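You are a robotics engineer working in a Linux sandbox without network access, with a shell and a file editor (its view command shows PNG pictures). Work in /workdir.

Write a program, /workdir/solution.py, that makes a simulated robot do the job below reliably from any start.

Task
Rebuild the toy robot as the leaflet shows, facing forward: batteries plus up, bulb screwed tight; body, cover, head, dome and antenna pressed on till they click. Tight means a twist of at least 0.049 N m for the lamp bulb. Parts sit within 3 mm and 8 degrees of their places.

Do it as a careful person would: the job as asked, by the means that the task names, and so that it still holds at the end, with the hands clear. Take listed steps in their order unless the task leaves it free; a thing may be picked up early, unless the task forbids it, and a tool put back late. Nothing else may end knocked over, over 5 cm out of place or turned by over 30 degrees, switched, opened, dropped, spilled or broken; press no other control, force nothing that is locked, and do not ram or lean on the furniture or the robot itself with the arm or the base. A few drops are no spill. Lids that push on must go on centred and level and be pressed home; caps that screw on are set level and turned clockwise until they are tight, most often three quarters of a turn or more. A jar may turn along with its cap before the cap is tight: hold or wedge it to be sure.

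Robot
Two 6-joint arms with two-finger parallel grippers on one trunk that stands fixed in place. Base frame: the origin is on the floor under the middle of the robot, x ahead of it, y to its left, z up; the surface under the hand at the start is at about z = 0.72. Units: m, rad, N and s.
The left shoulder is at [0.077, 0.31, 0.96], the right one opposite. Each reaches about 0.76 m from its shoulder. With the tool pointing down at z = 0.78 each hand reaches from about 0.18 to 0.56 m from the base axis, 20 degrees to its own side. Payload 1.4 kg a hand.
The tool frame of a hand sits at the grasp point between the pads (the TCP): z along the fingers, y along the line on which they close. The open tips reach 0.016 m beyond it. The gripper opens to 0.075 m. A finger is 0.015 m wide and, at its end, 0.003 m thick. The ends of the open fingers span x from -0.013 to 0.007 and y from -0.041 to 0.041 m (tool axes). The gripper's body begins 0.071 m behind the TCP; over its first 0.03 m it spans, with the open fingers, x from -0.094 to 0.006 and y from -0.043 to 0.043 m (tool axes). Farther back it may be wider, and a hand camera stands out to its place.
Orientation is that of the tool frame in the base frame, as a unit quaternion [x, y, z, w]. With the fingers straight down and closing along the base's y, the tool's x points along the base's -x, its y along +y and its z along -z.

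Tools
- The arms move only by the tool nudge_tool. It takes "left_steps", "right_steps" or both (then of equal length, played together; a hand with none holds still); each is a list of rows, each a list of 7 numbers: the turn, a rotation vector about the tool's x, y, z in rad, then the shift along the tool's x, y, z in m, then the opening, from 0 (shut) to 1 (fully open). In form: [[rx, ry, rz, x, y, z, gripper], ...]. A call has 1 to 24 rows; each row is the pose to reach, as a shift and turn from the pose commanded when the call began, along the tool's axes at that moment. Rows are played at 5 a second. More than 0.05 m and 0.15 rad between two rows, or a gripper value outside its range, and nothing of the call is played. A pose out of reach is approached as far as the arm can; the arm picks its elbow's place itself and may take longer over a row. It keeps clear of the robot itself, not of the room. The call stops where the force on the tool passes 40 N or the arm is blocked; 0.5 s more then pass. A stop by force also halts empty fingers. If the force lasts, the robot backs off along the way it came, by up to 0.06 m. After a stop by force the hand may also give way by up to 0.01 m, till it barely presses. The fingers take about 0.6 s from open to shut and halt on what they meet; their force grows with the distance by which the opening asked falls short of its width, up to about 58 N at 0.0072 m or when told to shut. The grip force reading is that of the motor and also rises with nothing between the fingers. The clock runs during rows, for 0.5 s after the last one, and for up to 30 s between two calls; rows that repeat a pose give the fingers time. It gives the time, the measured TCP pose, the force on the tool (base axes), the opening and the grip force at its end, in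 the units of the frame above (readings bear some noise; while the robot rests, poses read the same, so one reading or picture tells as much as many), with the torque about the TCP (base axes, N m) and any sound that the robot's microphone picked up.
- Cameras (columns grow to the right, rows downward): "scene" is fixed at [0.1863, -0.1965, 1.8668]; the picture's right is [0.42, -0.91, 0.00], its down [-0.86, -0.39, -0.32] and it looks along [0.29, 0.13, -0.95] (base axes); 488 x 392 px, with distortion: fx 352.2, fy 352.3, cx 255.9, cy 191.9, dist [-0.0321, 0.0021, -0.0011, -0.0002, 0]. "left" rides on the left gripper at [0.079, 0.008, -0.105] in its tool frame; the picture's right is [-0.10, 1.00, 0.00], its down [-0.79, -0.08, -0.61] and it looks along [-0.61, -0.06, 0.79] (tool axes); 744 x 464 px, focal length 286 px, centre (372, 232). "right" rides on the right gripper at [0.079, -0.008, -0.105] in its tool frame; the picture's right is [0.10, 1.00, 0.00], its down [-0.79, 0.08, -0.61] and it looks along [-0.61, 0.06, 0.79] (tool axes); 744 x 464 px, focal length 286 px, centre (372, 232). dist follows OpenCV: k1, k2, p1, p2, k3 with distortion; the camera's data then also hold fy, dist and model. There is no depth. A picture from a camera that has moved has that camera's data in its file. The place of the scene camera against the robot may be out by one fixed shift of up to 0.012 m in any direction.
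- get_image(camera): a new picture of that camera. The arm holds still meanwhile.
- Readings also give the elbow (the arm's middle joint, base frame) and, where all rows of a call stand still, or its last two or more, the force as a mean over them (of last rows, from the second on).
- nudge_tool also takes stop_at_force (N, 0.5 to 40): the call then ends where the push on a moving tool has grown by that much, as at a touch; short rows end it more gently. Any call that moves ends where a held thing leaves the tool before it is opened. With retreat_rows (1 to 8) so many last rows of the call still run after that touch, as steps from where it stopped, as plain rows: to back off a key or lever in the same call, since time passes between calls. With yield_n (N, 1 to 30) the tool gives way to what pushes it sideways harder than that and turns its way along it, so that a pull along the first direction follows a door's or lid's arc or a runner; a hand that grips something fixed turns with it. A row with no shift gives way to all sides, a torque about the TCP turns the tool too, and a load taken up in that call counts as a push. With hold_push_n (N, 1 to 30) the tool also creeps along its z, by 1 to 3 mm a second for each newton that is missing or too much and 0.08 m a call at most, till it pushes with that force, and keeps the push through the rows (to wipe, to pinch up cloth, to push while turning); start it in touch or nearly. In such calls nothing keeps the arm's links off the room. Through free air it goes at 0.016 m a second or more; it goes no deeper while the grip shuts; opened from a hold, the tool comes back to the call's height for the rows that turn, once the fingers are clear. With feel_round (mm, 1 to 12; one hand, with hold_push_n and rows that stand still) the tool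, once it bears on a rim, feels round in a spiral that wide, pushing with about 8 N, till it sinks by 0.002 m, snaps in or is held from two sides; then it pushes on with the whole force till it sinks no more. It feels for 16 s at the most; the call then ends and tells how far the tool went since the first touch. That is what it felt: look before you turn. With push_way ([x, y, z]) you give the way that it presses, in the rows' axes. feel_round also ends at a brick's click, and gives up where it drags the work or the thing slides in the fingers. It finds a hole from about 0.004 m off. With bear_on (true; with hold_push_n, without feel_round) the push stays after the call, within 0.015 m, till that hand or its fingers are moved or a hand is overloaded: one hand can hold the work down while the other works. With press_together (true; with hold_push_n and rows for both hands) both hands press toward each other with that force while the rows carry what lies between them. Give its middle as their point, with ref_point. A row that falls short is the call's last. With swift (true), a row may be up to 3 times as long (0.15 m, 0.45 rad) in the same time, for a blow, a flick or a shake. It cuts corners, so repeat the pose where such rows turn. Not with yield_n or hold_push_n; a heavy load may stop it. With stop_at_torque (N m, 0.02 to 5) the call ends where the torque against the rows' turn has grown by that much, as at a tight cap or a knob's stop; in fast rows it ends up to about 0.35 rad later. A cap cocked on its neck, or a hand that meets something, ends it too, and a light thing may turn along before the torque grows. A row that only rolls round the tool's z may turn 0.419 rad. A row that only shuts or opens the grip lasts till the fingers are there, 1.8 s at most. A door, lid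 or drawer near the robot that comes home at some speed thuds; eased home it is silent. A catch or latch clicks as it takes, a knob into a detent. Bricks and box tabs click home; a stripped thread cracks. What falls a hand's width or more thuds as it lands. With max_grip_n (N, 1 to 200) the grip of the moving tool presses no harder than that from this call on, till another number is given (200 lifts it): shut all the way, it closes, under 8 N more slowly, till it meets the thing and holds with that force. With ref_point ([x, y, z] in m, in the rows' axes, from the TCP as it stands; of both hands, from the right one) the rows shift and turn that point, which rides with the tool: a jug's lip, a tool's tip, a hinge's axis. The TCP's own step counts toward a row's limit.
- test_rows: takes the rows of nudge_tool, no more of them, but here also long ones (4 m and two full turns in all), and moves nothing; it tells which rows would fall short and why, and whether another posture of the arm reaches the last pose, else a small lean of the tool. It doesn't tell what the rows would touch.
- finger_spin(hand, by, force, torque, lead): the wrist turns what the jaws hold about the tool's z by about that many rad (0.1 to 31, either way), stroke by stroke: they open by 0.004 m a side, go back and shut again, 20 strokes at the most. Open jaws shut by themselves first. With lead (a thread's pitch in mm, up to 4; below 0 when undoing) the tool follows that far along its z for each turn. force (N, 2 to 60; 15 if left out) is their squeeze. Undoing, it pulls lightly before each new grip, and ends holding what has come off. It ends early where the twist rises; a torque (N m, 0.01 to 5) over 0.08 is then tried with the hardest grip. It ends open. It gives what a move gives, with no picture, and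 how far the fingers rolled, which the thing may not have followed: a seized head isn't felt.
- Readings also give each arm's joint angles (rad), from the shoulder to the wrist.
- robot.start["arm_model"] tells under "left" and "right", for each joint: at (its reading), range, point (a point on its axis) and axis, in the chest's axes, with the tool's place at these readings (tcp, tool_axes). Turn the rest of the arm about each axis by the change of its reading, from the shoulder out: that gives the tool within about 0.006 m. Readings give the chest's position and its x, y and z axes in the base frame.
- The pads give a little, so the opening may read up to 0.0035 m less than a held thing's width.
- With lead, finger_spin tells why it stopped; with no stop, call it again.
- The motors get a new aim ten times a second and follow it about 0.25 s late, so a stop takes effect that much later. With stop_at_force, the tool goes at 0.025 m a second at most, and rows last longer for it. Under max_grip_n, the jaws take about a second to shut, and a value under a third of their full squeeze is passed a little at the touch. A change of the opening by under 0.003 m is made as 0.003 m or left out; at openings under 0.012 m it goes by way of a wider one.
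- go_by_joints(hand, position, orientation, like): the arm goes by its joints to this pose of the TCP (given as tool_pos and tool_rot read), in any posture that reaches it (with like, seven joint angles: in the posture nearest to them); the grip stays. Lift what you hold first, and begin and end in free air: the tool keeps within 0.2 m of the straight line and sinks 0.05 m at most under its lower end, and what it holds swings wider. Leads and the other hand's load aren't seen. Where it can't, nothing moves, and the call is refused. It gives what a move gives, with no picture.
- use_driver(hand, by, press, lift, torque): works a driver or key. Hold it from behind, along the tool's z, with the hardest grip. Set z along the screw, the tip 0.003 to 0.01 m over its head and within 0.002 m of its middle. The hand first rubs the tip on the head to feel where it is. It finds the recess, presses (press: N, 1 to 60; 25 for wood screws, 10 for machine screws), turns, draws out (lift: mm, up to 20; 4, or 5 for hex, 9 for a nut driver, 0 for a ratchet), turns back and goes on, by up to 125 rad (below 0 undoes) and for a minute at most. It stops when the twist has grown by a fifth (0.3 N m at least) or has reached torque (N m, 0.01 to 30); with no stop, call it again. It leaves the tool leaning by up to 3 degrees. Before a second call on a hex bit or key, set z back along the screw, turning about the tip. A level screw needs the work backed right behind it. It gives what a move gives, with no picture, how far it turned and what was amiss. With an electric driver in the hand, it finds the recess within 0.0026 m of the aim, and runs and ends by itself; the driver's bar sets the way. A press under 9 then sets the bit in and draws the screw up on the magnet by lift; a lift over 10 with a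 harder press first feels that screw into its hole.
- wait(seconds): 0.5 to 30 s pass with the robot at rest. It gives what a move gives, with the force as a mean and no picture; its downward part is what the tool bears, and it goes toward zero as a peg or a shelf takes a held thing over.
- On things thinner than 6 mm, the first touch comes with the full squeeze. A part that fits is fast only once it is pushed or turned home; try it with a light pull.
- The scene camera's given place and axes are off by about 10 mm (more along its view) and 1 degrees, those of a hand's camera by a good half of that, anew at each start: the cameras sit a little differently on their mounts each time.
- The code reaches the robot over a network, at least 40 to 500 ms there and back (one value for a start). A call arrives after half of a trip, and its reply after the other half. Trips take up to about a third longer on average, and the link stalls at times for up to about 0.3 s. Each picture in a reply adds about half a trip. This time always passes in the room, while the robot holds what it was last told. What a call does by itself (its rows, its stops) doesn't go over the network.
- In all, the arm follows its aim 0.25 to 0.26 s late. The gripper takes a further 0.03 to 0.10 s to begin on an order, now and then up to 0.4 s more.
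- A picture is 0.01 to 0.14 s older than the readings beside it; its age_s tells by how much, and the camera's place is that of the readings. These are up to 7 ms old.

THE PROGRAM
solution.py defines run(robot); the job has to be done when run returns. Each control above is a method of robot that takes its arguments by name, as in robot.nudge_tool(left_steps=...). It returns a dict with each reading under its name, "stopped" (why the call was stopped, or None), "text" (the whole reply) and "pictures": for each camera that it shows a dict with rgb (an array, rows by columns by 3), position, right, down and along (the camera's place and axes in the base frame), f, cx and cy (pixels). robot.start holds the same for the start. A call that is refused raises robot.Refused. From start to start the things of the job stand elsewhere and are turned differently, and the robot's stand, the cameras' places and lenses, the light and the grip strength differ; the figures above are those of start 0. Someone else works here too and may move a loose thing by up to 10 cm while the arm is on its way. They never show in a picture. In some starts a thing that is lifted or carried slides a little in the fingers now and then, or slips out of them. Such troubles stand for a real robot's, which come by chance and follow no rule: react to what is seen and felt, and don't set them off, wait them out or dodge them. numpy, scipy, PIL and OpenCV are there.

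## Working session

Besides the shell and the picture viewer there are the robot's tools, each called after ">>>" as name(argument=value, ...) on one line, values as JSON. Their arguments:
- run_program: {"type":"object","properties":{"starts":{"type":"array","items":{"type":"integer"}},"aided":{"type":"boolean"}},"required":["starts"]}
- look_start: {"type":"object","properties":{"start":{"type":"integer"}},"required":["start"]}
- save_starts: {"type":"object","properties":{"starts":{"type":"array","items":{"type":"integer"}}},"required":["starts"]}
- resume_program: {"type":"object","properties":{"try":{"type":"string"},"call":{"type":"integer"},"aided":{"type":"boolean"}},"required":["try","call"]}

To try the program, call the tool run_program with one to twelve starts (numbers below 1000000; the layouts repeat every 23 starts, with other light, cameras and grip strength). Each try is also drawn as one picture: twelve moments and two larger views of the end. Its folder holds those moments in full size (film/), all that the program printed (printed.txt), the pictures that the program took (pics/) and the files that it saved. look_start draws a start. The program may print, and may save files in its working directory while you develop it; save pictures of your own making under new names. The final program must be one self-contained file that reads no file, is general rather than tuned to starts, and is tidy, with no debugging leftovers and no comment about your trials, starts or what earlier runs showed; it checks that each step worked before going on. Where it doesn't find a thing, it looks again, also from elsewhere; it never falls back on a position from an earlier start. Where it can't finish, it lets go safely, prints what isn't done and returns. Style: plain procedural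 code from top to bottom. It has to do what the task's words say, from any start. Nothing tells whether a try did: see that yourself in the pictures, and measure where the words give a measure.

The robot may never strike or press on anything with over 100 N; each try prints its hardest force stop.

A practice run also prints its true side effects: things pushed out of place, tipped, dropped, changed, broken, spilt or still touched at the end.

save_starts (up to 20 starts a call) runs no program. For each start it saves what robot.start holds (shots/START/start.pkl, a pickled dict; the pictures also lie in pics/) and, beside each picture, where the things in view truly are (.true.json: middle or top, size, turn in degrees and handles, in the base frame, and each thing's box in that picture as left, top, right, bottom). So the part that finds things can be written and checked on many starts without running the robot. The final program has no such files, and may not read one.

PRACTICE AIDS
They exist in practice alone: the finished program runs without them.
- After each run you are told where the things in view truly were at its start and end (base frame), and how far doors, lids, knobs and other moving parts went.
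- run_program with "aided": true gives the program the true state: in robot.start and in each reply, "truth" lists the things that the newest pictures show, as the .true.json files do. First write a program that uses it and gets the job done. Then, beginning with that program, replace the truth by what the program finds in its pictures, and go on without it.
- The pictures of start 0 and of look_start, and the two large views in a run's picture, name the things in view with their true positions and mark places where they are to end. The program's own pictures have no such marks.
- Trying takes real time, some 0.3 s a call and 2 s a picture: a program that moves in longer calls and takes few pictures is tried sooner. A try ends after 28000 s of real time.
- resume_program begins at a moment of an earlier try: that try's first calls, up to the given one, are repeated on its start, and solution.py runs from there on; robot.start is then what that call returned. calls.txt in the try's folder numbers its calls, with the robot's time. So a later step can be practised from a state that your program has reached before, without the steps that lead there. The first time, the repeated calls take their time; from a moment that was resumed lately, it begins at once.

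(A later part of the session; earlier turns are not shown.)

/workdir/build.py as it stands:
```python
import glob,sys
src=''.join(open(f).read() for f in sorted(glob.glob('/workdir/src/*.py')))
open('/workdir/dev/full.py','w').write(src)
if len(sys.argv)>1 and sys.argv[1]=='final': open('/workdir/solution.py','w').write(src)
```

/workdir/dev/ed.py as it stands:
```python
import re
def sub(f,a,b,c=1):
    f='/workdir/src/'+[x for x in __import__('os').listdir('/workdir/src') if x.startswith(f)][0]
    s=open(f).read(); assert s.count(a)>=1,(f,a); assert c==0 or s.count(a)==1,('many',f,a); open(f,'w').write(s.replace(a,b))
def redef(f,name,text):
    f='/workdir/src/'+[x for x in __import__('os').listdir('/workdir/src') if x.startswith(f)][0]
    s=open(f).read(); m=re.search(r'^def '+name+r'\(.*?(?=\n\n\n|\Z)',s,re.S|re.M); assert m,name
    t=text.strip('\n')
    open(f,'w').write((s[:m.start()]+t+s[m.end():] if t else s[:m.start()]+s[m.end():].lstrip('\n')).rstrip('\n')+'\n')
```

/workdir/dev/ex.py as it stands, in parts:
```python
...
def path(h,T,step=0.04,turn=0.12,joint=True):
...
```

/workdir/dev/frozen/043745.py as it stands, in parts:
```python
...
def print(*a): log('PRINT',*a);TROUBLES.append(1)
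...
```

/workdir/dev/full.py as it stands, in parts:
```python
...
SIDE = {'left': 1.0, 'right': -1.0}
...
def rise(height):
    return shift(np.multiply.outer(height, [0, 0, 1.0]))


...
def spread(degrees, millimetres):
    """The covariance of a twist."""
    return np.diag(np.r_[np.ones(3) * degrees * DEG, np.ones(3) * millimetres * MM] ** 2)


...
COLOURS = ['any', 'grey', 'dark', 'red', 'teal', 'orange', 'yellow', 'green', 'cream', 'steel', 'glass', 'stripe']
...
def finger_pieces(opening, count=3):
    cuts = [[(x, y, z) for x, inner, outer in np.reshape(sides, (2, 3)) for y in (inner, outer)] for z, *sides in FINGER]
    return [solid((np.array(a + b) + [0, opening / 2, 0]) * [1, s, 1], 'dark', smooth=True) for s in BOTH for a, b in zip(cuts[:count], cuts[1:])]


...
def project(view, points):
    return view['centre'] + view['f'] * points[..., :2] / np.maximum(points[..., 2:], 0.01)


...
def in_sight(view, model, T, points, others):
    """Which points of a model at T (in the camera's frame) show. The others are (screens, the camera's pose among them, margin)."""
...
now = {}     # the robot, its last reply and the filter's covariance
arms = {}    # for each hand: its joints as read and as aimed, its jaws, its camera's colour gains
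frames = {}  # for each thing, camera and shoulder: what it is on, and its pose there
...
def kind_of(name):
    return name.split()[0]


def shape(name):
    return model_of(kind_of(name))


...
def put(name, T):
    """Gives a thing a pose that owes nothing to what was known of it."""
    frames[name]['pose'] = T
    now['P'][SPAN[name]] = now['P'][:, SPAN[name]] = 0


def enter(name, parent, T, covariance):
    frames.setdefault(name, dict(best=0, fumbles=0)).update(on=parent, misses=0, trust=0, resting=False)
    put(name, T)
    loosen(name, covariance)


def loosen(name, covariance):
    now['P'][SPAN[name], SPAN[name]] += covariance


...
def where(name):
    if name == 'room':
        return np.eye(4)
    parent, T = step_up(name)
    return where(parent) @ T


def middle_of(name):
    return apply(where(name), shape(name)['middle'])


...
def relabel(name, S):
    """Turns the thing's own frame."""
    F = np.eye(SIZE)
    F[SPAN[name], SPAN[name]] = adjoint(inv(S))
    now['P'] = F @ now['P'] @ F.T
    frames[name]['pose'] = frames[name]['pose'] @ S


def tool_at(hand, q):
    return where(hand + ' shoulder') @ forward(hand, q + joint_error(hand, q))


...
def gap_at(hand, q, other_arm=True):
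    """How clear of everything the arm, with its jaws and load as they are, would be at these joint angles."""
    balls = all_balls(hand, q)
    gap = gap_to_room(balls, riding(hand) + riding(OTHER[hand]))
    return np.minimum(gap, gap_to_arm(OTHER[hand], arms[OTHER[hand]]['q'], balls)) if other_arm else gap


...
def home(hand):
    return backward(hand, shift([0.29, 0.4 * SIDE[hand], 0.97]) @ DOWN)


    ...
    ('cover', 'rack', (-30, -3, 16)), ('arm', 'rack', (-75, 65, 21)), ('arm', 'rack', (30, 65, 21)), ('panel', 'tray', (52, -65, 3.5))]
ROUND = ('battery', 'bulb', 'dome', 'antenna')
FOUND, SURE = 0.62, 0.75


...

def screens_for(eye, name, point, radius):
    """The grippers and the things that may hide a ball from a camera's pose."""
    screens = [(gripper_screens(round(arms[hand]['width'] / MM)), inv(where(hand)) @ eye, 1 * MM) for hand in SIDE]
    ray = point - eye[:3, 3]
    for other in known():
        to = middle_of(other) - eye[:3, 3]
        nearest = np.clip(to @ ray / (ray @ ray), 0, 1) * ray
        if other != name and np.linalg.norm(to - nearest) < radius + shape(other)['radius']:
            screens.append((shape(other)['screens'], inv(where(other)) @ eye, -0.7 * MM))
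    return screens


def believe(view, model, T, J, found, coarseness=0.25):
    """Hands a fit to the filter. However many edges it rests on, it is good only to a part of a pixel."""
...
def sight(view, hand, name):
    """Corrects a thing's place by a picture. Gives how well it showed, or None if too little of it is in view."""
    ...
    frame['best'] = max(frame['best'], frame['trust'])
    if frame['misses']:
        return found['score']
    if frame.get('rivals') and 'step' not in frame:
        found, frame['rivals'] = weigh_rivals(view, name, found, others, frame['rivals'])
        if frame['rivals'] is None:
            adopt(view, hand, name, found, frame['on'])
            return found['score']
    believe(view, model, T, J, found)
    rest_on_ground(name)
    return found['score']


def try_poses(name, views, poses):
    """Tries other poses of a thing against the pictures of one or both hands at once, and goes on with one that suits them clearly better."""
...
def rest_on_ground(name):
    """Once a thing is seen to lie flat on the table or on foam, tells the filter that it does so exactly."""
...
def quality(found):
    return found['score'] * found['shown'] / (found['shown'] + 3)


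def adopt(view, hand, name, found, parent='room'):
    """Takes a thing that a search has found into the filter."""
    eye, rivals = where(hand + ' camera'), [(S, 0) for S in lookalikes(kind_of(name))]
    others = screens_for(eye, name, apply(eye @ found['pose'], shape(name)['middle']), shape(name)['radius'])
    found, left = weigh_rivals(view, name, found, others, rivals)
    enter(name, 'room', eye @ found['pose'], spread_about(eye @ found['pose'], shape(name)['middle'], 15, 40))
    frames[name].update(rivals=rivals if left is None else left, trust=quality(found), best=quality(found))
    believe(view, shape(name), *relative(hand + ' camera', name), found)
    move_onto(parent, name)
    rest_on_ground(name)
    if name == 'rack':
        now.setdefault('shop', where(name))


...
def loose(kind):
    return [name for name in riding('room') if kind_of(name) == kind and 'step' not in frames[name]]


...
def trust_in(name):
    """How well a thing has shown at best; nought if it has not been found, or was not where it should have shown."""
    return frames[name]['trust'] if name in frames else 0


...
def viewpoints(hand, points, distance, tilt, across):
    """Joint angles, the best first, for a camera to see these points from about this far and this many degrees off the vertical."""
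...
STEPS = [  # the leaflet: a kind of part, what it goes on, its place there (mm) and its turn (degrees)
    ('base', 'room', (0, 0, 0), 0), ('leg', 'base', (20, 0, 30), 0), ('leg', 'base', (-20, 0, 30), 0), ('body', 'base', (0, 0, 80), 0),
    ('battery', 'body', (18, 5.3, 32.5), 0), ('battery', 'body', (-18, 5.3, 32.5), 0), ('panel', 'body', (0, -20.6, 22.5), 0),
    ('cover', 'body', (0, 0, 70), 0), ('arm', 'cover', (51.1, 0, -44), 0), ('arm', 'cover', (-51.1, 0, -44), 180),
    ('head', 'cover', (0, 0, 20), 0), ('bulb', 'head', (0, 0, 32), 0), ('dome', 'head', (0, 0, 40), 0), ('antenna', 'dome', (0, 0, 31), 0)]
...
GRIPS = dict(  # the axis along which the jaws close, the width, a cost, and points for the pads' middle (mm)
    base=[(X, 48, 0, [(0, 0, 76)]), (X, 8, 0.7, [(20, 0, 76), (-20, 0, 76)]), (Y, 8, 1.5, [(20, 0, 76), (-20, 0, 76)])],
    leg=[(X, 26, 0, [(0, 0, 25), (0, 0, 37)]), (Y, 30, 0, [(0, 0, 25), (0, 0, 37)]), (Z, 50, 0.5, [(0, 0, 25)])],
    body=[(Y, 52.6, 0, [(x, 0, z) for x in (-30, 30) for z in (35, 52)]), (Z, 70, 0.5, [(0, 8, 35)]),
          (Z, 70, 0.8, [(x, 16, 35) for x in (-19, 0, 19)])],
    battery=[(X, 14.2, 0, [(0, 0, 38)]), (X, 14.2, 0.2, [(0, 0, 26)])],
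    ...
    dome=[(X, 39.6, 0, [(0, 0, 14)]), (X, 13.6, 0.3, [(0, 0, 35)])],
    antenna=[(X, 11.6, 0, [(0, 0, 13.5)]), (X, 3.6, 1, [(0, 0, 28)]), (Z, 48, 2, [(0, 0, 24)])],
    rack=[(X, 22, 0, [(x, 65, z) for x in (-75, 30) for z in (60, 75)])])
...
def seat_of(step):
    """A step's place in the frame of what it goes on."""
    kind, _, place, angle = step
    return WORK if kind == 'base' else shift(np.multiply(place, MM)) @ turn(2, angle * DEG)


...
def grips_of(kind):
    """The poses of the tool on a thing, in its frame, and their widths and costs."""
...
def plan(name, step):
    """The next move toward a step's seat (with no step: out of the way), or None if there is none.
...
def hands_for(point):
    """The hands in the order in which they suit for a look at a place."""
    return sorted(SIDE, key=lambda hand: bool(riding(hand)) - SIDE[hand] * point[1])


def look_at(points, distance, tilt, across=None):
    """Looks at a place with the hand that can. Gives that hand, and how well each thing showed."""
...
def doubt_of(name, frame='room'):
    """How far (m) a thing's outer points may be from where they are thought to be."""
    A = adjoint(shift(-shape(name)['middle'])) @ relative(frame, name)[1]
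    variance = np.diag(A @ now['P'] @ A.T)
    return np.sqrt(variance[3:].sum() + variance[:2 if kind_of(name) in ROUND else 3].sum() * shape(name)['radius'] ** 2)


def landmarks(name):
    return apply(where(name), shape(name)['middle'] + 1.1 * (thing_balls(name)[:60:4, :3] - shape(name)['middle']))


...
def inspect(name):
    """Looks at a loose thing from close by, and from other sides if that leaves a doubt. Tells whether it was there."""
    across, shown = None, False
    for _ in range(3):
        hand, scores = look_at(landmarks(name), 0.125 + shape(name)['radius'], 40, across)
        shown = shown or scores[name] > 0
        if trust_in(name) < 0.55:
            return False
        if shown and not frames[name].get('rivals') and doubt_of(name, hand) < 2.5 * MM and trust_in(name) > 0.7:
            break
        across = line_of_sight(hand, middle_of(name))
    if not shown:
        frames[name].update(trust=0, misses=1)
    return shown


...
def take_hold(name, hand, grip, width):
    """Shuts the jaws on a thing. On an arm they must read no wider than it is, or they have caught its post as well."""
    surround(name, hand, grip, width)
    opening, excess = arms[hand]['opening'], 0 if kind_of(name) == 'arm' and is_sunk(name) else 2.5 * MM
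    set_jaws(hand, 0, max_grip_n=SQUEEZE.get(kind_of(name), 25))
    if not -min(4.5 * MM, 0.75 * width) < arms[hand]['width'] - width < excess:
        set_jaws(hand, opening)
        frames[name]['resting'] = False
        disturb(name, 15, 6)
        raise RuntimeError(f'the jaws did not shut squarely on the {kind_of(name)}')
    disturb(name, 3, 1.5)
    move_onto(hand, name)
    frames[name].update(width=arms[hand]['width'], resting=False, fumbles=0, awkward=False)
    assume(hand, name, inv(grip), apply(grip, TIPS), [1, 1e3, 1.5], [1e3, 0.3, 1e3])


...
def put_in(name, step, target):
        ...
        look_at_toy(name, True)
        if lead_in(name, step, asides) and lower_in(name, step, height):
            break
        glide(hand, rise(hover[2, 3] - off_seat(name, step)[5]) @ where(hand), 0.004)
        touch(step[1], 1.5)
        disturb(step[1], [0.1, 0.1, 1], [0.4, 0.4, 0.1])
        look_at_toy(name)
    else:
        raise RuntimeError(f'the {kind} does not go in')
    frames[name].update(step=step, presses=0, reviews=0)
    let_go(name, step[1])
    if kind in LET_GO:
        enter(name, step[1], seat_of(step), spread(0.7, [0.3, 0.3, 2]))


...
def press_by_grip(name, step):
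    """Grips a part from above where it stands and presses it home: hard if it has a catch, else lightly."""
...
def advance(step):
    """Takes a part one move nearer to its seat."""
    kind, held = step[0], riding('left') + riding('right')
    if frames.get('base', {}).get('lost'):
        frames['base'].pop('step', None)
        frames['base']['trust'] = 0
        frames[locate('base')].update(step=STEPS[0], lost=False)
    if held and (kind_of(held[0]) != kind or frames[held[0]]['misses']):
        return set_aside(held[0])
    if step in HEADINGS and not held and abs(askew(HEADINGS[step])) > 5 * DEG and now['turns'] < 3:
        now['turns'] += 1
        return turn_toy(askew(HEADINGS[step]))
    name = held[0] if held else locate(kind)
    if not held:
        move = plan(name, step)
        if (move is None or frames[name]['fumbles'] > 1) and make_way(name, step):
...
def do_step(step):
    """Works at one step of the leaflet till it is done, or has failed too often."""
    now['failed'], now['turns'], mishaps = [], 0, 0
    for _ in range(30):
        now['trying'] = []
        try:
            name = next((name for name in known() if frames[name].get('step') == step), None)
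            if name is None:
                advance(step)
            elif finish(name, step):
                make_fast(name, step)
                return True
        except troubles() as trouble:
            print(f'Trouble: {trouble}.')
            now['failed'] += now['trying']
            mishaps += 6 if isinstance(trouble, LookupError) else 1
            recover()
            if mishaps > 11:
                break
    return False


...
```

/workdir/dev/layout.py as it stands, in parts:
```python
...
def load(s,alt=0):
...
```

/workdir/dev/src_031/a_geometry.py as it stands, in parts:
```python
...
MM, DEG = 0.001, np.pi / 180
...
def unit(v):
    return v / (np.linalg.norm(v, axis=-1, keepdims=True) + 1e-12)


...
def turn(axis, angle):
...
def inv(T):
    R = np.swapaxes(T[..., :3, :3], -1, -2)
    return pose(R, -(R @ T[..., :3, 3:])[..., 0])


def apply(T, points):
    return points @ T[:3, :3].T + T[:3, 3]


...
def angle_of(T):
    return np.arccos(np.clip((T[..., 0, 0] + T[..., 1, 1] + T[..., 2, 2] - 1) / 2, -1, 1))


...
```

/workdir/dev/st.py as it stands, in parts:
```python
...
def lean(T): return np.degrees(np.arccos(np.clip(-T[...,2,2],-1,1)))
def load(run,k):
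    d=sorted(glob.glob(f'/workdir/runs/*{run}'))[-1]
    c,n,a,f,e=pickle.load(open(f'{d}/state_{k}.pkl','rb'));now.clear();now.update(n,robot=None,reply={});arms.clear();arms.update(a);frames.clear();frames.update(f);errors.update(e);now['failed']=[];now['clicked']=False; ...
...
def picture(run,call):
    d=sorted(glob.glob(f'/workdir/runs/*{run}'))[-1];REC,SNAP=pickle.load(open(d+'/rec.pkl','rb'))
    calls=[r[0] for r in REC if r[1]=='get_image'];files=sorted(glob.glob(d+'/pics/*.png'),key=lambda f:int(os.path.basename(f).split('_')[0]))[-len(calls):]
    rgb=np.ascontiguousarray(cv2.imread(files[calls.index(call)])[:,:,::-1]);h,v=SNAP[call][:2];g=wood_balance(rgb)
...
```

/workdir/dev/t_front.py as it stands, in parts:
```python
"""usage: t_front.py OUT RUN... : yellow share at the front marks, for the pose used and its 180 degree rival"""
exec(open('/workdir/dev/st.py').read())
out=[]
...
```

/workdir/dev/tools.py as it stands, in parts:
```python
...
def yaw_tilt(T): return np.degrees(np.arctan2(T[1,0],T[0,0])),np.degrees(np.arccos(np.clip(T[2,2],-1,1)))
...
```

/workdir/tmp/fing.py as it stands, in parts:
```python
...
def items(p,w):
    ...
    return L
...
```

```bash
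cd /workdir; export OMP_NUM_THREADS=1 OPENBLAS_NUM_THREADS=1; rm -rf dev/src_032; cp -r src dev/src_032; python - <<'EOF'
import sys; sys.path.insert(0,'/workdir/dev')
from ed import *
sub('g',"ROUND = ('battery', 'bulb', 'dome', 'antenna')\n","ROUND = ('battery', 'bulb', 'dome', 'antenna')\nMARKS = dict(base='yellow', body='yellow', panel='grey', cover='yellow', head='yellow')  # the colour of the marks on a kind's front\n")
sub('g',"def screens_for(eye, name, point, radius):",'''def tell_front(view, name, T, others):
    """Where a picture shows a part's front or back squarely, settles by the marks of its front which is which."""
    frame, model, colour = frames[name], shape(name), COLOURS.index(MARKS[kind_of(name)])
    marks, sides = model['skin'][model['skin'][:, 6] == colour], turn(2, np.array([0, np.pi]))
    for side, opposite in (sides, sides[::-1]):
        facing = (unit(inv(T @ side)[:3, 3] - marks[:, :3]) * marks[:, 3:6]).sum(1)
        seen = (facing > 0.33) & in_sight(view, model, T @ side, marks[:, :3], others)
        if seen.mean() > 0.5:
            u, v = np.round(project(view, apply(T @ side, marks[seen, :3]))).astype(int).T
            share = view['colours'][colour, v, u].mean() / 255
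            if share > 0.7 or share < 0.2:
                right = side if share > 0.7 else opposite
                relabel(name, right)
                frame.update(front_known=True, rivals=[(inv(right) @ S, lag) for S, lag in frame['rivals'] if angle_of(S @ sides[1]) > 0.1])


def front_in_doubt(name):
    return kind_of(name) in MARKS and not frames[name]['front_known'] and 'step' not in frames[name]


def screens_for(eye, name, point, radius):''')
sub('g',"""    believe(view, model, T, J, found)
    rest_on_ground(name)
    return found['score']
""","""    believe(view, model, T, J, found)
    if front_in_doubt(name) and found['score'] > 0.65 and np.linalg.norm(T[:3, 3]) < 0.36:
        tell_front(view, name, found['pose'], others)
    rest_on_ground(name)
    return found['score']
""")
sub('g',"frames[name].update(rivals=rivals if left is None else left, trust=quality(found), best=quality(found))","frames[name].update(rivals=rivals if left is None else left, front_known=False, trust=quality(found), best=quality(found))")
sub('i',"""    for _ in range(3):
        hand, scores = look_at(landmarks(name), 0.125 + shape(name)['radius'], 40, across)
""","""    for _ in range(3):
        across = np.cross(where(name)[:3, 1], [0, 0, 1]) if front_in_doubt(name) and abs(where(name)[2, 1]) < 0.7 else across
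        hand, scores = look_at(landmarks(name), 0.125 + shape(name)['radius'], 40, across)
""")
sub('i',"if shown and not frames[name].get('rivals') and doubt_of(name, hand) < 2.5 * MM and trust_in(name) > 0.7:","if shown and not frames[name]['rivals'] and not front_in_doubt(name) and doubt_of(name, hand) < 2.5 * MM and trust_in(name) > 0.7:")
sub('h',"antenna=[(X, 11.6, 0, [(0, 0, 13.5)]),","antenna=[(X, 11.6, 0, [(0, 0, 16)]),")
EOF
grep -n "rivals" src/*.py | cut -c1-170; grep -n "def angle_of" -A4 src/a_geometry.py; grep -n "enter(" src/*.py | cut -c1-140
```

```text
src/g_sight.py:47:def weigh_rivals(view, name, found, others, rivals):
src/g_sight.py:48:    """Tries a fit's lookalikes, given as pairs of turn and lag. Gives the best fit and, if that is the same, the rivals still in the race."""
src/g_sight.py:50:    fits = [fit(view, shape(name), found['pose'] @ S, prior, others) for S in [np.eye(4)] + [S for S, _ in rivals]]
src/g_sight.py:51:    lags = [lag + evidence(fits[0]) - evidence(other) for (_, lag), other in zip(rivals, fits[1:])]
src/g_sight.py:54:    return found, [(S, lag) for (S, _), lag in zip(rivals, lags) if lag < 5 + 0.15 * evidence(fits[0])]
src/g_sight.py:70:                frame.update(front_known=True, rivals=[(inv(right) @ S, lag) for S, lag in frame['rivals'] if angle_of(S @ sides[1]) > 0.1])
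src/g_sight.py:150:    if frame.get('rivals') and 'step' not in frame:
src/g_sight.py:151:        found, frame['rivals'] = weigh_rivals(view, name, found, others, frame['rivals'])
src/g_sight.py:152:        if frame['rivals'] is None:
src/g_sight.py:328:    eye, rivals = where(hand + ' camera'), [(S, 0) for S in lookalikes(kind_of(name))]
src/g_sight.py:330:    found, left = weigh_rivals(view, name, found, others, rivals)
src/g_sight.py:332:    frames[name].update(rivals=rivals if left is None else left, front_known=False, trust=quality(found), best=quality(found))
src/i_skills.py:47:        if shown and not frames[name]['rivals'] and not front_in_doubt(name) and doubt_of(name, hand) < 2.5 * MM and trust_in(name) > 0.7:
src/i_skills.py:162:    frames[name]['rivals'] = [(inv(move['turn']) @ S @ move['turn'], lag) for S, lag in frames[name].get('rivals') or []]
src/i_skills.py:355:    frames[name]['rivals'] = [] if kind == 'leg' else frames[name]['rivals']
src/j_run.py:150:    frames[name].update(home=True, rivals=[])
79:def angle_of(T):
80-    return np.arccos(np.clip((T[..., 0, 0] + T[..., 1, 1] + T[..., 2, 2] - 1) / 2, -1, 1))
81-
82-
83-def adjoint(T):
src/d_world.py:41:def enter(name, parent, T, covariance):
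src/d_world.py:55:    enter('stand', 'room', np.eye(4), spread_about(np.eye(4), [0, 0, 0.9], [0.5, 0.8, 0], [0, 0, 4]))
src/d_world.py:60:        enter(hand + ' shoulder', 'stand', np.eye(4), spread_about(np.eye(4), shoulder(hand), 0.3, 2))
src/d_world.py:61:        enter(hand + ' camera', hand, inv(forward(hand, q)) @ pose(axes @ more, picture['position']), spread(0.6, 5))
src/g_sight.py:331:    enter(name, 'room', eye @ found['pose'], spread_about(eye @ found['pose'], shape(name)['middle'], 15, 40))
src/i_skills.py:379:        enter(name, step[1], seat_of(step), spread(0.7, [0.3, 0.3, 2]))
src/j_run.py:149:        enter(name, step[1], seat_of(step), spread_about(np.eye(4), foot_of(step[0]), [0.4, 0.4, 1.2], [0.35, 0.35, 0.25]))
```

```bash
cd /workdir; for d in runs/03[012]_*; do echo "$(basename $d): $(grep -h Trouble $d/printed.txt | sort | uniq -c | sed 's/Trouble: //; s/  */ /g' | tr '\n' ';' | cut -c1-230)"; done | grep -v ": $"
```

```text
030_start202:  1 the fingers did not get round the panel.; 1 the panel sits another way in the jaws.;
030_start203:  1 no arm is to be seen.; 1 the arm is jammed in its foam.; 1 the arm is not in its seat.; 1 the toy is not where it was.;
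030_start204:  1 the right arm has no clear way.;
030_start205:  8 the antenna cannot be gripped as it lies.; 1 the fingers did not get round the leg.; 1 the leg has moved.; 1 the right arm has no clear way.;
030_start208:  1 the fingers did not get round the panel.; 1 the head is not in its seat.;
031_start212:  1 the body sits another way in the jaws.;
031_start215:  1 the jaws did not shut squarely on the body.; 1 the left arm was stopped (out of reach).; 1 the left arm was stopped (stopped in row 4 (left hand): the arm was blocked (hand on something outside); the commanded pose is now the m
031_start216:  1 the body sits another way in the jaws.; 1 the left arm was stopped (stopped in row 6 (left hand): the held thing left the tool; the commanded pose is now the measured one).;
031_start217:  1 the panel sits another way in the jaws.;
031_start218:  1 the fingers did not get round the base.;
031_start220:  1 the right arm has no clear way.;
031_start221:  1 the body has moved.;
031_start222:  1 the bulb sits another way in the jaws.; 1 the left arm has no clear way.;
031_start223:  1 the fingers did not get round the leg.; 1 the leg is not where it was.; 1 the right arm was stopped (stopped in row 7 (right hand): the held thing left the tool; the commanded pose is now the measured one).;
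```

```bash
cd /workdir; export OMP_NUM_THREADS=1 OPENBLAS_NUM_THREADS=1; python - <<'EOF'
import sys; sys.path.insert(0,'/workdir/dev')
from ed import *
sub('g',"""def front_in_doubt(name):
    return kind_of(name) in MARKS and not frames[name]['front_known'] and 'step' not in frames[name]""","""def front_in_doubt(name):
    return kind_of(name) in MARKS and name in loose(kind_of(name)) and not frames[name]['front_known']""")
sub('i',"resting=False, fumbles=0, awkward=False)","resting=False, fumbles=0, awkward=False, balked=False)")
sub('i',"""    else:
        raise RuntimeError(f'the {kind} does not go in')""","""    else:
        frames[name]['balked'] = True
        raise RuntimeError(f'the {kind} does not go in as it is held')""")
sub('j',"if held and (kind_of(held[0]) != kind or frames[held[0]]['misses']):","if held and (kind_of(held[0]) != kind or frames[held[0]]['misses'] or frames[held[0]]['balked']):")
sub('j','''    """Works at one step of the leaflet till it is done, or has failed too often."""
    now['failed'], now['turns'], mishaps = [], 0, 0
''','''    """Works at one step of the leaflet till it is done, or has failed too often or for too long."""
    now['failed'], now['turns'], mishaps, begun = [], 0, 0, now['reply']['t']
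''')
sub('j',"            if mishaps > 11:\n","            if mishaps > 11 or now['reply']['t'] > begun + 2000:\n")
EOF
python build.py; grep -n "def riding" -A3 src/*.py; grep -n "def known" -A3 src/*.py; cat dev/layout.py; python - <<'EOF'
import pickle,glob
REC,SNAP=pickle.load(open(glob.glob('/workdir/runs/032_start248')[0]+'/rec.pkl','rb'))
print([ (r[1],r[2]) for r in REC[:3]][:3], type(REC[0]), len(REC[0]))
s=pickle.load(open('/workdir/shots/0/start.pkl','rb')); print(s.keys(), s['t'])
EOF
for r in runs/032_*; do awk -F'[][ s]' '/======== STEP/{if(t)printf "%d ",$3-t; t=$3}END{print ""}' $r/log.txt; done
```

```text
src/d_world.py:30:def riding(parent):
src/d_world.py-31-    """The things that a hand or a thing carries."""
src/d_world.py-32-    return [name for name in known() if frames[name]['on'] == parent]
src/d_world.py-33-
src/d_world.py:26:def known():
src/d_world.py-27-    return [name for name in FOAMS + PARTS if name in frames]
src/d_world.py-28-
src/d_world.py-29-
"""puts the true layout of a saved start into the filter (exec'd after full.py, tools.py)"""
import json,glob
from fake import Fake
AXES={(0, 'antenna'): 155, (0, 'bulb'): 179, (1, 'antenna'): 89, (1, 'bulb'): 217, (1, 'dome'): 1, (2, 'antenna'): 199, (2, 'bulb'): 37, (3, 'antenna'): 41, (3, 'bulb'): 218, (3, 'dome'): -115, (4, 'antenna'): 257, (4, 'bulb'): 300, (5, 'antenna'): 282, (5, 'bulb'): -96, (6, 'antenna'): 248, (6, 'bulb'): 266, (6, 'dome'): -35, (7, 'antenna'): -98, (7, 'bulb'): 24, (7, 'dome'): -23, (8, 'antenna'): 261, (8, 'bulb'): 311, (8, 'dome'): -81, (9, 'antenna'): 251, (9, 'dome'): 166, (10, 'antenna'): 267, (10, 'dome'): 12, (11, 'antenna'): 199, (11, 'bulb'): 111, (12, 'antenna'): 215, (12, 'bulb'): -91, (13, 'antenna'): 112, (13, 'bulb'): 117, (13, 'dome'): 39, (14, 'antenna'):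 66, (14, 'bulb'): -3, (15, 'antenna'): 200, (15, 'bulb'): -105, (15, 'dome'): -76, (16, 'antenna'): 58, (16, 'bulb'): 252, (16, 'dome'): -36, (17, 'antenna'): 175, (17, 'bulb'): 152, (18, 'antenna'): 354, (18, 'bulb'): 222, (19, 'antenna'): -112, (19, 'bulb'): 183, (20, 'antenna'): 261, (20, 'dome'): -41, (21, 'antenna'): 274, (21, 'bulb'): 212, (21, 'dome'): -35, (22, 'antenna'): 109, (22, 'dome'): -40}
def true_pose(kind,c,yaw,tilt,alt=0):
    m=model_of(kind)
    if tilt<3: R=turn(2,yaw*DEG)
    elif kind in ROUND: R=turn(2,(yaw+180*alt)*DEG)@turn(0,tilt*DEG)
    elif kind=='leg': R=turn(2,yaw*DEG)@turn(0 if c[2]-0.72>0.014 else 1,np.pi/2)
    else: R=turn(2,yaw*DEG)@turn(0,tilt*DEG)
    T=shift(c)@R@shift(-m['middle'])
    low=apply(T,m['corners'])[:,2].min()
    return rise(max(0,TABLE-low))@T
def load(s,alt=0):
    begin(Fake(globals(),s));now.pop('shop',None);T={}
    for f in glob.glob(f'/workdir/shots/{s}/pics/*.true.json'):
        d=json.load(open(f)); d=d if isinstance(d,list) else d['things']
        for t in d: T[t['name'],tuple(t['centre'])]=t
    for k,c,yaw,tilt in truth_list(T.values()):
        n=[p for p in PARTS if kind_of(p)==k and p not in frames]
        if k in ROUND: yaw=AXES.get((s%23,k),yaw+180)+90
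        if n: enter(n[0],'room',true_pose(k,c,yaw,tilt,alt),spread(.1,.1))
    if s%23==22: enter('bulb','room',true_pose('bulb',np.array([.659,-.334,.727]),76+90,90),spread(.1,.1))
    if s%23==20: enter('bulb','room',true_pose('bulb',np.array([.487,-.305,.742]),0,0),spread(.1,.1))
    for kept,foam,b in BERTHS:
        if kept in frames: enter(foam,'room',where(kept)@shift(np.multiply(b,-MM)),spread(.1,.1)); frames[foam]['pose'][2,3]=TABLE
    now['shop']=where('rack')
[('test_rows', {'left_steps': [[9.10386982840285e-05, -0.0008832230250572137, 0.0004917764791084948, -0.001930403775358358, 0.0015277899159583663, 0.005767609790627959, 1.0], [0.00017676379135457196, -0.001766864519710343, 0.0009838028938657477, -0.0037413718370227778, 0.0030233523688930064, 0.011550611702356828, 1.0], [0.00025717344746576754, -0.0026508995992146566, 0.0014760785396794945, -0.005433167289536522, 0.004485726734694995, 0.017346394953291266, 1.0], [0.00033226594212653276, -0.003535303370819205, 0.001968602712117518, -0.007006111001400139, 0.005913974394914201, 0.02315235060231946, 1.0], [0.00040203965813530404, -0.0044200509342156614, 0.002461374706907819, -0.008460581249591148, 0.007307179448383605, 0.02896587277370999, 1.0], [0.0004664930856147914, -0.005305117381983778, 0.0029543938199407126, -0.009797013333955329, 0.008664449409397812, 0.034784359879696636, 1.0], [0.0005256248220437598, -0.006190477800038698, 0.003447659347270155, -0.011015899161736065, 0.00998491589195899, 0.04060521584047172, 1.0], [0.0005794335722872932, -0.007076107268078759, 0.0039411705851150804, -0.012117786802519848, 0.011267735279618829, 0.04642585130100585, 1.0], [0.0006279181486255829, -0.007961980860031758, 0.004434926829860606, -0.013103280013897156, 0.012512089380444236, 0.052243684844129445, 1.0], [0.0006710889951766732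, -0.008848225592254412, 0.004929012022407779, -0.013973037738149674, 0.013717186066652232, 0.05805614419929206, 1.0], [0.0007089252968761659, -0.009734562962178634, 0.005423284218231626, -0.014727773570293978, 0.014882259898461259, 0.06386066744643726, 1.0], [0.0007414349040112806, -0.01062107969436699, 0.005917804915603631, -0.015368255197825476, 0.016006572731721402, 0.06965470421441666, 1.0], [0.0007686170291426537, -0.01150775175949294, 0.00641257392433395, -0.0158953038125228, 0.01708941430888955, 0.07543571687338646, 1.0], [0.0007904709813652871, -0.012394555124615778, 0.006907591054910185, -0.01630979349468792, 0.01813010283293265, 0.08120118172060942, 1.0], [0.0008069961663309831, -0.013281465753618247, 0.007402856118538652, -0.016612650570212384, 0.019127985523744284, 0.08694859015911638, 1.0], [0.0008181920862615999, -0.014168459607557252, 0.007898368927136657, -0.016804852940874748, 0.02008243915667829, 0.0926754498686615, 1.0], [0.0008240583399619261, -0.015055512645007799, 0.008394129293321418, -0.016887429388288133, 0.0209928705828073, 0.0983792859684206, 1.0], [0.0008245946228320578, -0.01594260082242444, 0.008890137030408238, -0.01686145885193252, 0.021858717230528568, 0.10405764217088465, 1.0]], 'right_steps': [[0.0, 0.0, 0.0, 0.0, 0.0, 0.0, 1.0], [0.0, 0.0, 0.0, 0.0, 0.0, 0.0, 1.0], [0.0, 0.0, 0.0, 0.0, 0.0, 0.0, 1.0], [0.0, 0.0, 0.0, 0.0, 0.0, 0.0, 1.0], [0.0, 0.0, 0.0, 0.0, 0.0, 0.0, 1.0], [0.0, 0.0, 0.0, 0.0, 0.0, 0.0, 1.0], [0.0, 0.0, 0.0, 0.0, 0.0, 0.0, 1.0], [0.0, 0.0, 0.0, 0.0, 0.0, 0.0, 1.0], [0.0, 0.0, 0.0, 0.0, 0.0, 0.0, 1.0], [0.0, 0.0, 0.0, 0.0, 0.0, 0.0, 1.0], [0.0, 0.0, 0.0, 0.0, 0.0, 0.0, 1.0], [0.0, 0.0, 0.0, 0.0, 0.0, 0.0, 1.0], [0.0, 0.0, 0.0, 0.0, 0.0, 0.0, 1.0], [0.0, 0.0, 0.0, 0.0, 0.0, 0.0, 1.0], [0.0, 0.0, 0.0, 0.0, 0.0, 0.0, 1.0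], [0.0, 0.0, 0.0, 0.0, 0.0, 0.0, 1.0], [0.0, 0.0, 0.0, 0.0, 0.0, 0.0, 1.0], [0.0, 0.0, 0.0, 0.0, 0.0, 0.0, 1.0]]}), ('nudge_tool', {'left_steps': [[0.011161582525102581, 0.008849725445828772, 0.0058227345626525985, -0.006807097043183552, 0.0073288334843867875, 0.03287427148907229, 1.0], [0.01565493689426041, 0.0032185209919352174, 0.008069769143946574, -0.011861756669787005, 0.012440389874837698, 0.059816582691421205, 1.0], [0.015962478852714367, -0.0005869868495422377, 0.010159133037249348, -0.014132052493395275, 0.01699291000110853, 0.08428610439008377, 1.0], [0.01608103711936019, -0.0028752364865907254, 0.011392803610171809, -0.014547438167866245, 0.01932085727276428, 0.09855114520006514, 1.0], [0.016124302528460945, -0.004085472114885419, 0.012038983193260466, -0.014499074911903553, 0.020430190143975624, 0.10595252791509058, 1.0], [0.016144569389541275, -0.004838494042437452, 0.012438956039419889, -0.01437928306594255, 0.021078388391934433, 0.11050645684578708, 1.0], [0.016144569389541275, -0.004838494042437452, 0.012438956039419889, -0.01437928306594255, 0.021078388391934433, 0.11050645684578708, 1.0], [0.016144569389541275, -0.004838494042437452, 0.012438956039419889, -0.01437928306594255, 0.021078388391934433, 0.11050645684578708, 1.0], [-0.0013996627968904398, -0.02103398636859111, 0.008870166926299182, -0.0178111962573958, 0.022278758748764838, 0.10274532875603826, 1.0]]}), ('nudge_tool', {'left_steps': [[0.0, 0.0, 0.0, 0.0, 0.0, 0.0, 1.0]]})] <class 'tuple'> 6
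dict_keys(['stopped', 'text', 't', 'left_tool_pos', 'left_tool_rot', 'left_ft_force', 'left_wrist_torque', 'left_gripper_width', 'left_finger_force', 'left_joint angles', 'left_elbow', 'right_tool_pos', 'right_tool_rot', 'right_ft_force', 'right_wrist_torque', 'right_gripper_width', 'right_finger_force', 'right_joint angles', 'right_elbow', 'chest position', 'chest axes', 'pictures', 'arm_model']) 0.0
64 72 139 187 81 62 75 72 83 102 237 348 147 
43 86 73 244 74 90 59 96 83 104 119 379 166 
48 97 94 207 86 75 77 78 70 114 119 284 108 
57 91 82 415 82 81 98 100 71 123 132 494 323 
46 137 87 234 87 73 78 88 82 120 124 308 245 
62 92 83 219 114 91 123 87 72 136 122 556 225 
51 92 297 189 76 77 99 88 73 119 173 297 159 
52 85 86 215 87 77 77 93 71 125 123 347 178 
53 82 82 198 82 107 75 88 71 116 128 389 107 
53 135 97 254 90 93 85 89 78 138 126 323 191 
50 89 78 191 83 78 75 93 75 129 220 394 220 
53 90 71 269 99 114 91 95 79 112 220 644 158 
```

```bash
cd /workdir; export OMP_NUM_THREADS=1 OPENBLAS_NUM_THREADS=1; cat dev/replay.py; cat > dev/t_ant.py <<'EOF'
exec(open('/workdir/dev/st.py').read())
g,w,c=grips_of('antenna')
k=(np.abs(w-.0116)<1e-4)
L=np.round(lean(g[k]),1)
low=np.array([apply(T,np.vstack([p['points'] for p in finger_pieces(11.6,1)]))[:,2].min() for T in g[k]])*1e3
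for l in np.unique(L): print(l,(L==l).sum(),np.round(np.unique(np.round(low[L==l],1)),1),np.unique(c[k][L==l]))
EOF
python dev/t_ant.py | head -16
```

```text
"""usage: replay.py RUN STEP [UNTIL] : replays one step on the recorded replies, in step with the pictures"""
import sys,glob,re,os
run_name,k=sys.argv[1],int(sys.argv[2]);UNTIL=int(sys.argv[3]) if len(sys.argv)>3 else 10**6
d=sorted(glob.glob(f'/workdir/runs/*{run_name}'))[-1]
exec(compile(open(os.environ.get('FULL','/workdir/dev/full.py')).read(),'/workdir/dev/full.py','exec'));exec(open('/workdir/dev/tools.py').read())
os.makedirs('/workdir/tmp/rp',exist_ok=True);os.chdir('/workdir/tmp/rp')
FIRST=LAST=k;RESUME=None
exec(open('/workdir/dev/harness.py').read())
LOG=sys.stdout;save=lambda tag:None
OLD,OLDSNAP=pickle.load(open(d+'/rec.pkl','rb'))
TEXTS={int(m[1]):m[2] for m in (re.match(r'\[(\d+) \d+s\] *TEXT \w+ (.*)',l) for l in open(d+'/log.txt')) if m}
pcalls=[r[0] for r in OLD if r[1]=='get_image'];files=sorted(glob.glob(d+'/pics/*.png'),key=lambda f:int(os.path.basename(f).split('_')[0]))[-len(pcalls):]
class Done(BaseException): pass
class Replay:
    class Refused(Exception): pass
    def __init__(s,c): s.i=[r[0] for r in OLD].index(c+1);s.start=OLD[s.i-1][3]|dict(text='');s.last=s.start
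    def give(s):
        r=OLD[s.i];s.i+=1;CALLS[0]=r[0]-1
        if r[0]>UNTIL: raise Done
        return r[3]|dict(text=TEXTS.get(r[0],''))
    def test_rows(s,**k):
        if OLD[s.i][1]=='test_rows': return s.give()
        CALLS[0]-=1;return dict(text='')
    def nudge_tool(s,**k):
        while OLD[s.i][1]=='test_rows': s.i+=1
        if OLD[s.i][1]=='get_image': CALLS[0]-=1;return s.last|dict(text='',stopped=None)
        s.last=s.give();return s.last
    go_by_joints=nudge_tool
    def get_image(s,camera):
        while OLD[s.i][1]!='get_image':
            r=s.give()
            if OLD[s.i-1][1]!='test_rows': s.last=r;take_in(r)
        if OLD[s.i][2]['camera']!=camera: builtins.print('DIVERGED');raise Done
        c=OLD[s.i][0];r=s.give();v=OLDSNAP[c][1] if c in OLDSNAP else next(x[1] for x in OLDSNAP.values() if x[0]==camera)
        rgb=np.ascontiguousarray(cv2.imread(files[pcalls.index(c)])[:,:,::-1])
        return r|dict(pictures={camera:dict(rgb=rgb,f=v['f'],cx=v['centre'][0]+.5,cy=v['centre'][1]+.5)})
c0=pickle.load(open(f'{d}/state_{k}.pkl','rb'))[0]
restore(Proxy(Replay(c0)),f'{d}/state_{k}.pkl')
if os.environ.get('EXTRA'): exec(open('/workdir/'+os.environ['EXTRA']).read())
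try: do_step(STEPS[k])
except Done: pass
pickle.dump((REC,SNAP),open('rec.pkl','wb'))
0.0 10 [ 3.  10.  12.5 13. ] [0.  0.2 0.5 0.8]
7.5 20 [ 2.2  2.3  9.2  9.3 11.6 11.7 12.7] [0.  0.2 0.5 0.8]
15.0 20 [ 1.7  1.9  8.4  8.6 10.4 10.5 10.9 11.  12.4] [0.  0.2 0.5 0.8]
22.5 20 [ 1.4  1.7  7.9  8.1  9.3  9.4 10.2 10.4 12.2] [0.  0.2 0.5 0.8]
30.0 20 [ 1.3  1.7  7.4  7.8  8.3  8.4  9.6  9.9 12.  12.1] [0.  0.2 0.5 0.8]
37.5 20 [ 1.5  2.   7.1  7.3  7.5  9.1  9.5 11.9 12. ] [0.  0.2 0.5 0.8]
45.0 20 [ 2.   2.5  6.6  6.7  6.9  7.4  8.7  9.2 11.9 12. ] [0.  0.2 0.5 0.8]
52.5 20 [ 0.8  2.7  3.7  5.   6.   6.6  7.   8.5  9.7 12. ] [0.  0.2 0.5 0.8]
60.0 20 [-2.5 -1.   1.   2.3  3.6  5.5  5.6  7.1  8.4 12.1] [0.  0.2 0.5 0.8]
67.5 20 [-5.5 -5.3 -2.8 -1.8  1.6  4.7  5.3  7.4  8.4 12.3] [0.  0.2 0.5 0.8]
75.0 20 [-9.3 -8.1 -6.3 -5.6 -2.1  5.3  6.1  7.9  8.5 12.5] [0.  0.2 0.5 0.8]
82.5 20 [-12.9 -10.3  -9.3  -9.   -5.5   5.4   7.6   8.5   8.8  12.8] [0.  0.2 0.5 0.8]
90.0 20 [-16.  -12.   -8.5   5.7   9.2  13.2] [0.  0.2 0.5 0.8]
97.5 20 [-18.5 -14.5 -14.2 -13.3 -11.1   3.8   7.3   7.6   8.6  11.2] [0.  0.2 0.5 0.8]
105.0 20 [-20.5 -16.5 -15.8 -14.  -13.2   1.3   4.8   5.4   7.2   8.5] [0.  0.2 0.5 0.8]
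112.5 20 [-21.8 -17.9 -16.9 -14.9 -14.3  -1.    2.4   3.4   5.9   6.1] [0.  0.2 0.5 0.8]
```

```bash
cd /workdir; export OMP_NUM_THREADS=1 OPENBLAS_NUM_THREADS=1; grep -n "^TIPS" src/*.py; grep -n "def gripper_balls" -A16 src/e_room.py; grep -n "def gap_to_room" -A14 src/e_room.py; cat > dev/t_ant.py <<'EOF'
exec(open('/workdir/dev/st.py').read())
ch=np.random.default_rng(0)
F=np.vstack([ch.dirichlet(np.ones(len(p['points']))*.15,20000)@p['points'] for p in finger_pieces(10.8,2)])
def clear(T):
    p=apply(T,F);p=p[np.hypot(p[:,0],p[:,1])<7.0*MM];return p[:,2].min()*1e3 if len(p) else 99
def pad(T,z): return np.round(apply(inv(T),np.array([0,0,z*MM]))[[0,2]]*1e3,1)
for Z0 in map(float,sys.argv[1:]):
  GRIPS['antenna'][0]=(X,11.6,0,[(0,0,Z0)]);grips_of.cache_clear()
  for run in ('032_start237','032_start245','032_start249','032_start246','032_start235','032_start252'):
    load(run,13);name='antenna';step=STEPS[13]
    frames['rack']['pose']=rise(1.)@where('rack')
    p=plan(name,step);o=f'{Z0} {run[-3:]} '
    if p: o+=f"cost {p['cost']:.1f} w{p['width']*1e3:.0f} lean {lean(where(name)@p['turn']@p['grip']):.0f}>{lean(p['target']@p['grip']):.0f} pad {pad(p['grip'],Z0)} clear {clear(p['grip']):.1f}"
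    enter(name,'dome',seat_of(step)@rise(.0017),spread(1,1));frames[name]['step']=step
    def surround(n,h,g,w): raise StopIteration(g,w)
    try: press_by_grip(name,step)
    except StopIteration as e: g,w=e.args;o+=f' | press w{w*1e3:.0f} lean {lean(where(name)@g):.0f} pad {pad(g,Z0)} clear {clear(g):.1f}'
    print(o,flush=True)
EOF
python dev/t_ant.py 13.5 16
```

```text
src/a_geometry.py:107:TIPS, TIPS_END = np.array([(-1, 0, 12), (-0.6, 0, 15)]) * MM
12:def gripper_balls(opening):
13-    """Balls (x, y, z, radius) that fill the fingers and then the gripper's body and camera, for an opening in mm."""
14-    balls = []
15-    for z, count in ((13.5, 4), (9.5, 5), (5, 5), (0, 5), (-6, 5), (-13, 5), (-22, 4), (-32, 4), (-44, 3), (-57, 4)):
16-        x, inner, outer = np.reshape([np.interp(-z, -FINGER[:, 0], column) for column in FINGER[:, 1:].T], (2, 3)).T
17-        radius = (outer - inner) / 2
18-        ends = np.c_[x + radius * BOTH, inner + radius + opening / 2, [z, z], radius]
19-        balls += [ball * [1, s, 1, 1] for ball in np.linspace(*ends, count) for s in BOTH]
20-    balls += [(x, y, -77, 16) for x in (-80, -56, -32, -8) for y in (-34, -12, 12, 34)]
21-    balls += [(x, y, -60, 8) for x in (-84, -68) for y in np.linspace(-1, 1, 6) * max(30, opening / 2 + 13)]
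22-    balls += [(-44, 0, z, 34) for z in (-110, -140, -170)] + [(0, 0, -105, 15), (25, 0, -108, 15), (52, 0, -112, 16), (88, 0, -116, 24)]
23-    return np.array(balls) * MM
24-
25-
26-def depth_of(kind, grips):
27-    """How far back from each grip the fingers are clear of the thing."""
28-    model = model_of(kind)
79:def gap_to_room(balls, leave_out=()):
80-    """The same to the table, the robot's plate and shoulders, and all that stands about."""
81-    x, y, z, radius = np.moveaxis(balls, -1, 0)
82-    plate = np.max([x - PLATE[0], z - PLATE[1], 0.71 * (x + z - sum(PLATE))], 0)
83-    shoulders = np.maximum(np.hypot(x - 0.06, np.abs(y) - 0.3) - 0.05, z - 1.05)
84-    gap = np.minimum((np.min([z - TABLE, plate, shoulders], 0) - radius).min(-1), AMPLE)
85-    low, high = np.array([((along - radius).min(), (along + radius).max()) for along in (x, y, z)]).T
86-    for name in known() + ['shop'] * ('shop' in now):
87-        T = now['shop'] if name == 'shop' else where(name)
88-        middle = apply(T, shape(name)['middle'])
89-        if name not in leave_out and np.linalg.norm(middle - np.clip(middle, low, high)) < shape(name)['radius'] + AMPLE:
90-            gap = np.minimum(gap, gap_to(shape(name), T, balls))
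91-    return gap
92-
93-
13.5 237 cost 5.0 w12 lean 45>45 pad [ 3. 12.] clear 5.0 | press w12 lean 14 pad [-1.  11.5] clear 8.8
13.5 245 cost 4.9 w12 lean 46>45 pad [ 3. 12.] clear 5.0 | press w12 lean 15 pad [-1.  11.5] clear 8.8
13.5 249 cost 5.2 w12 lean 47>45 pad [ 3. 12.] clear 5.0 | press w12 lean 14 pad [-1.  11.5] clear 8.8
13.5 246 cost 5.2 w12 lean 30>60 pad [-4.5 12. ] clear 3.1 | press w12 lean 15 pad [-1.  11.5] clear 8.8
13.5 235 cost 5.3 w12 lean 23>67 pad [-4.5 12. ] clear 2.8 | press w12 lean 14 pad [-1.  11.5] clear 8.8
13.5 252 cost 4.8 w12 lean 44>45 pad [ 3. 12.] clear 5.0 | press w12 lean 15 pad [-1.  11.5] clear 8.8
16.0 237 cost 4.8 w12 lean 45>45 pad [ 3. 12.] clear 7.5 | press w12 lean 14 pad [-1.  11.5] clear 11.3
16.0 245 cost 4.8 w12 lean 46>45 pad [ 3. 12.] clear 7.5 | press w12 lean 15 pad [-1.  11.5] clear 11.3
16.0 249 cost 5.1 w12 lean 47>45 pad [ 3. 12.] clear 7.5 | press w12 lean 14 pad [-1.  11.5] clear 11.3
16.0 246 cost 5.0 w12 lean 30>60 pad [ 3. 12.] clear 5.4 | press w12 lean 15 pad [-1.  11.5] clear 11.3
16.0 235 cost 5.2 w12 lean 2>90 pad [ 3. 12.] clear 13.2 | press w12 lean 14 pad [-1.  11.5] clear 11.3
16.0 252 cost 4.6 w12 lean 44>45 pad [ 3. 12.] clear 7.5 | press w12 lean 15 pad [-1.  11.5] clear 11.3
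```

```bash
cd /workdir; export OMP_NUM_THREADS=1 OPENBLAS_NUM_THREADS=1; sed -i 's/antenna=\[(X, 11.6, 0, \[(0, 0, 16)\]),/antenna=[(X, 11.6, 0, [(0, 0, 16.5)]),/' src/h_plan.py; python build.py; cat > dev/t_front2.py <<'EOF'
"""the front test on recorded pictures, begun from the right pose and from the reversed one"""
exec(open('/workdir/dev/st.py').read())
import collections
tally=collections.Counter()
for run in sys.argv[1:]:
  d=sorted(glob.glob(f'/workdir/runs/*{run}'))[-1];REC,SNAP=pickle.load(open(d+'/rec.pkl','rb'))
  for c in sorted(SNAP):
    if c>75: break
    h,v,W,widths,r=SNAP[c];view=None
    for name in MARKS:
      for flip in (0,1):
        if name not in W: continue
        load(run,0)
        if name not in frames or np.linalg.norm(where(name)[:3,3]-W[name][:3,3])>0.02 or angle_of(inv(where(name))@W[name])>0.2: continue
        if np.linalg.norm((inv(W[h+' camera'])@W[name])[:3,3])>0.4: continue
        if view is None: view=picture(run,c)[0]
        for x in SIDE: arms[x].update(q=[r for r in REC if r[0]==c][0][4][x][1],width=widths[x])
        for f in frames.values(): f.update(front_known=False,rivals=[])
        T0=inv(where(h+' camera'));put(name,where(h+' camera')@inv(W[h+' camera'])@W[name]@turn(2,np.pi*flip));loosen(name,spread(1,1));truth=where(name)@turn(2,np.pi*flip)
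        sight(view,h,name)
        ok=angle_of(inv(truth)@where(name))<0.5
        tally[name,flip,'undecided' if not frames[name]['front_known'] else 'right' if ok else 'WRONG']+=1
        if frames[name]['front_known'] and not ok: print(run,c,name,flip)
print(sorted(tally.items()))
EOF
(python dev/t_front2.py 032_start{238,251,252,250,246} & python dev/t_front2.py 032_start{237,235,249,231,245,239}; wait) 2>&1 | tail -12 | cut -c1-900
cat > dev/t_insp.py <<'EOF'
"""which view inspect would choose for the head in every layout"""
exec(compile(open('/workdir/dev/full.py').read(),'/workdir/dev/full.py','exec'));exec(open('/workdir/dev/tools.py').read());exec(open('/workdir/dev/layout.py').read())
out=[]
for s in range(23):
    load(s);name='head'
    if name not in frames: out.append(f'{s}:-');continue
    hand=hands_for(middle_of(name))[0]
    for x in SIDE: arms[x]['q']=home(x)
    across=np.cross(where(name)[:3,1],[0,0,1]) if abs(where(name)[2,1])<0.7 else None
    ch=viewpoints(hand,landmarks(name),0.125+shape(name)['radius'],40,across)[:400]
    q=ch[np.argmax(gap_at(hand,ch,False)>0.018)]
    eye=tool_at(hand,q)@frames[hand+' camera']['pose'];r=apply(inv(where(name)),eye[:3,3])-shape(name)['middle']
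    f=(abs(r[1])-0.022)/np.linalg.norm(r)
    out.append(f'{s}:{hand[0]} {f:.2f} d{np.linalg.norm(r):.2f} t{yaw_tilt(where(name))[1]:.0f}')
print(' | '.join(out))
EOF
python dev/t_insp.py
```

```text
[(('base', 0, 'right'), 10), (('base', 0, 'undecided'), 18), (('base', 1, 'right'), 10), (('base', 1, 'undecided'), 18), (('body', 0, 'right'), 11), (('body', 0, 'undecided'), 28), (('body', 1, 'right'), 3), (('body', 1, 'undecided'), 36), (('cover', 0, 'right'), 6), (('cover', 0, 'undecided'), 42), (('cover', 1, 'right'), 6), (('cover', 1, 'undecided'), 42), (('head', 0, 'right'), 7), (('head', 0, 'undecided'), 27), (('head', 1, 'right'), 6), (('head', 1, 'undecided'), 28), (('panel', 0, 'right'), 11), (('panel', 0, 'undecided'), 40), (('panel', 1, 'right'), 10), (('panel', 1, 'undecided'), 41)]
[(('base', 0, 'right'), 12), (('base', 0, 'undecided'), 27), (('base', 1, 'right'), 12), (('base', 1, 'undecided'), 27), (('body', 0, 'right'), 24), (('body', 0, 'undecided'), 25), (('body', 1, 'right'), 4), (('body', 1, 'undecided'), 45), (('cover', 0, 'right'), 8), (('cover', 0, 'undecided'), 50), (('cover', 1, 'right'), 7), (('cover', 1, 'undecided'), 51), (('head', 0, 'right'), 4), (('head', 0, 'undecided'), 44), (('head', 1, 'right'), 4), (('head', 1, 'undecided'), 44), (('panel', 0, 'right'), 11), (('panel', 0, 'undecided'), 51), (('panel', 1, 'right'), 10), (('panel', 1, 'undecided'), 52)]
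0:r 0.36 d0.16 t0 | 1:r 0.75 d0.16 t90 | 2:r 0.86 d0.17 t33 | 3:r 0.48 d0.16 t0 | 4:r 0.36 d0.16 t0 | 5:r 0.11 d0.16 t25 | 6:r 0.06 d0.16 t18 | 7:r 0.38 d0.16 t0 | 8:r 0.38 d0.16 t0 | 9:r 0.76 d0.17 t23 | 10:r 0.50 d0.17 t0 | 11:r 0.50 d0.17 t0 | 12:r 0.51 d0.17 t0 | 13:r 0.48 d0.16 t0 | 14:r 0.36 d0.16 t0 | 15:r 0.34 d0.16 t0 | 16:r 0.83 d0.17 t21 | 17:r 0.36 d0.16 t0 | 18:r 0.36 d0.16 t0 | 19:r 0.36 d0.16 t0 | 20:r 0.47 d0.16 t0 | 21:r 0.77 d0.17 t25 | 22:r 0.34 d0.16 t0
```

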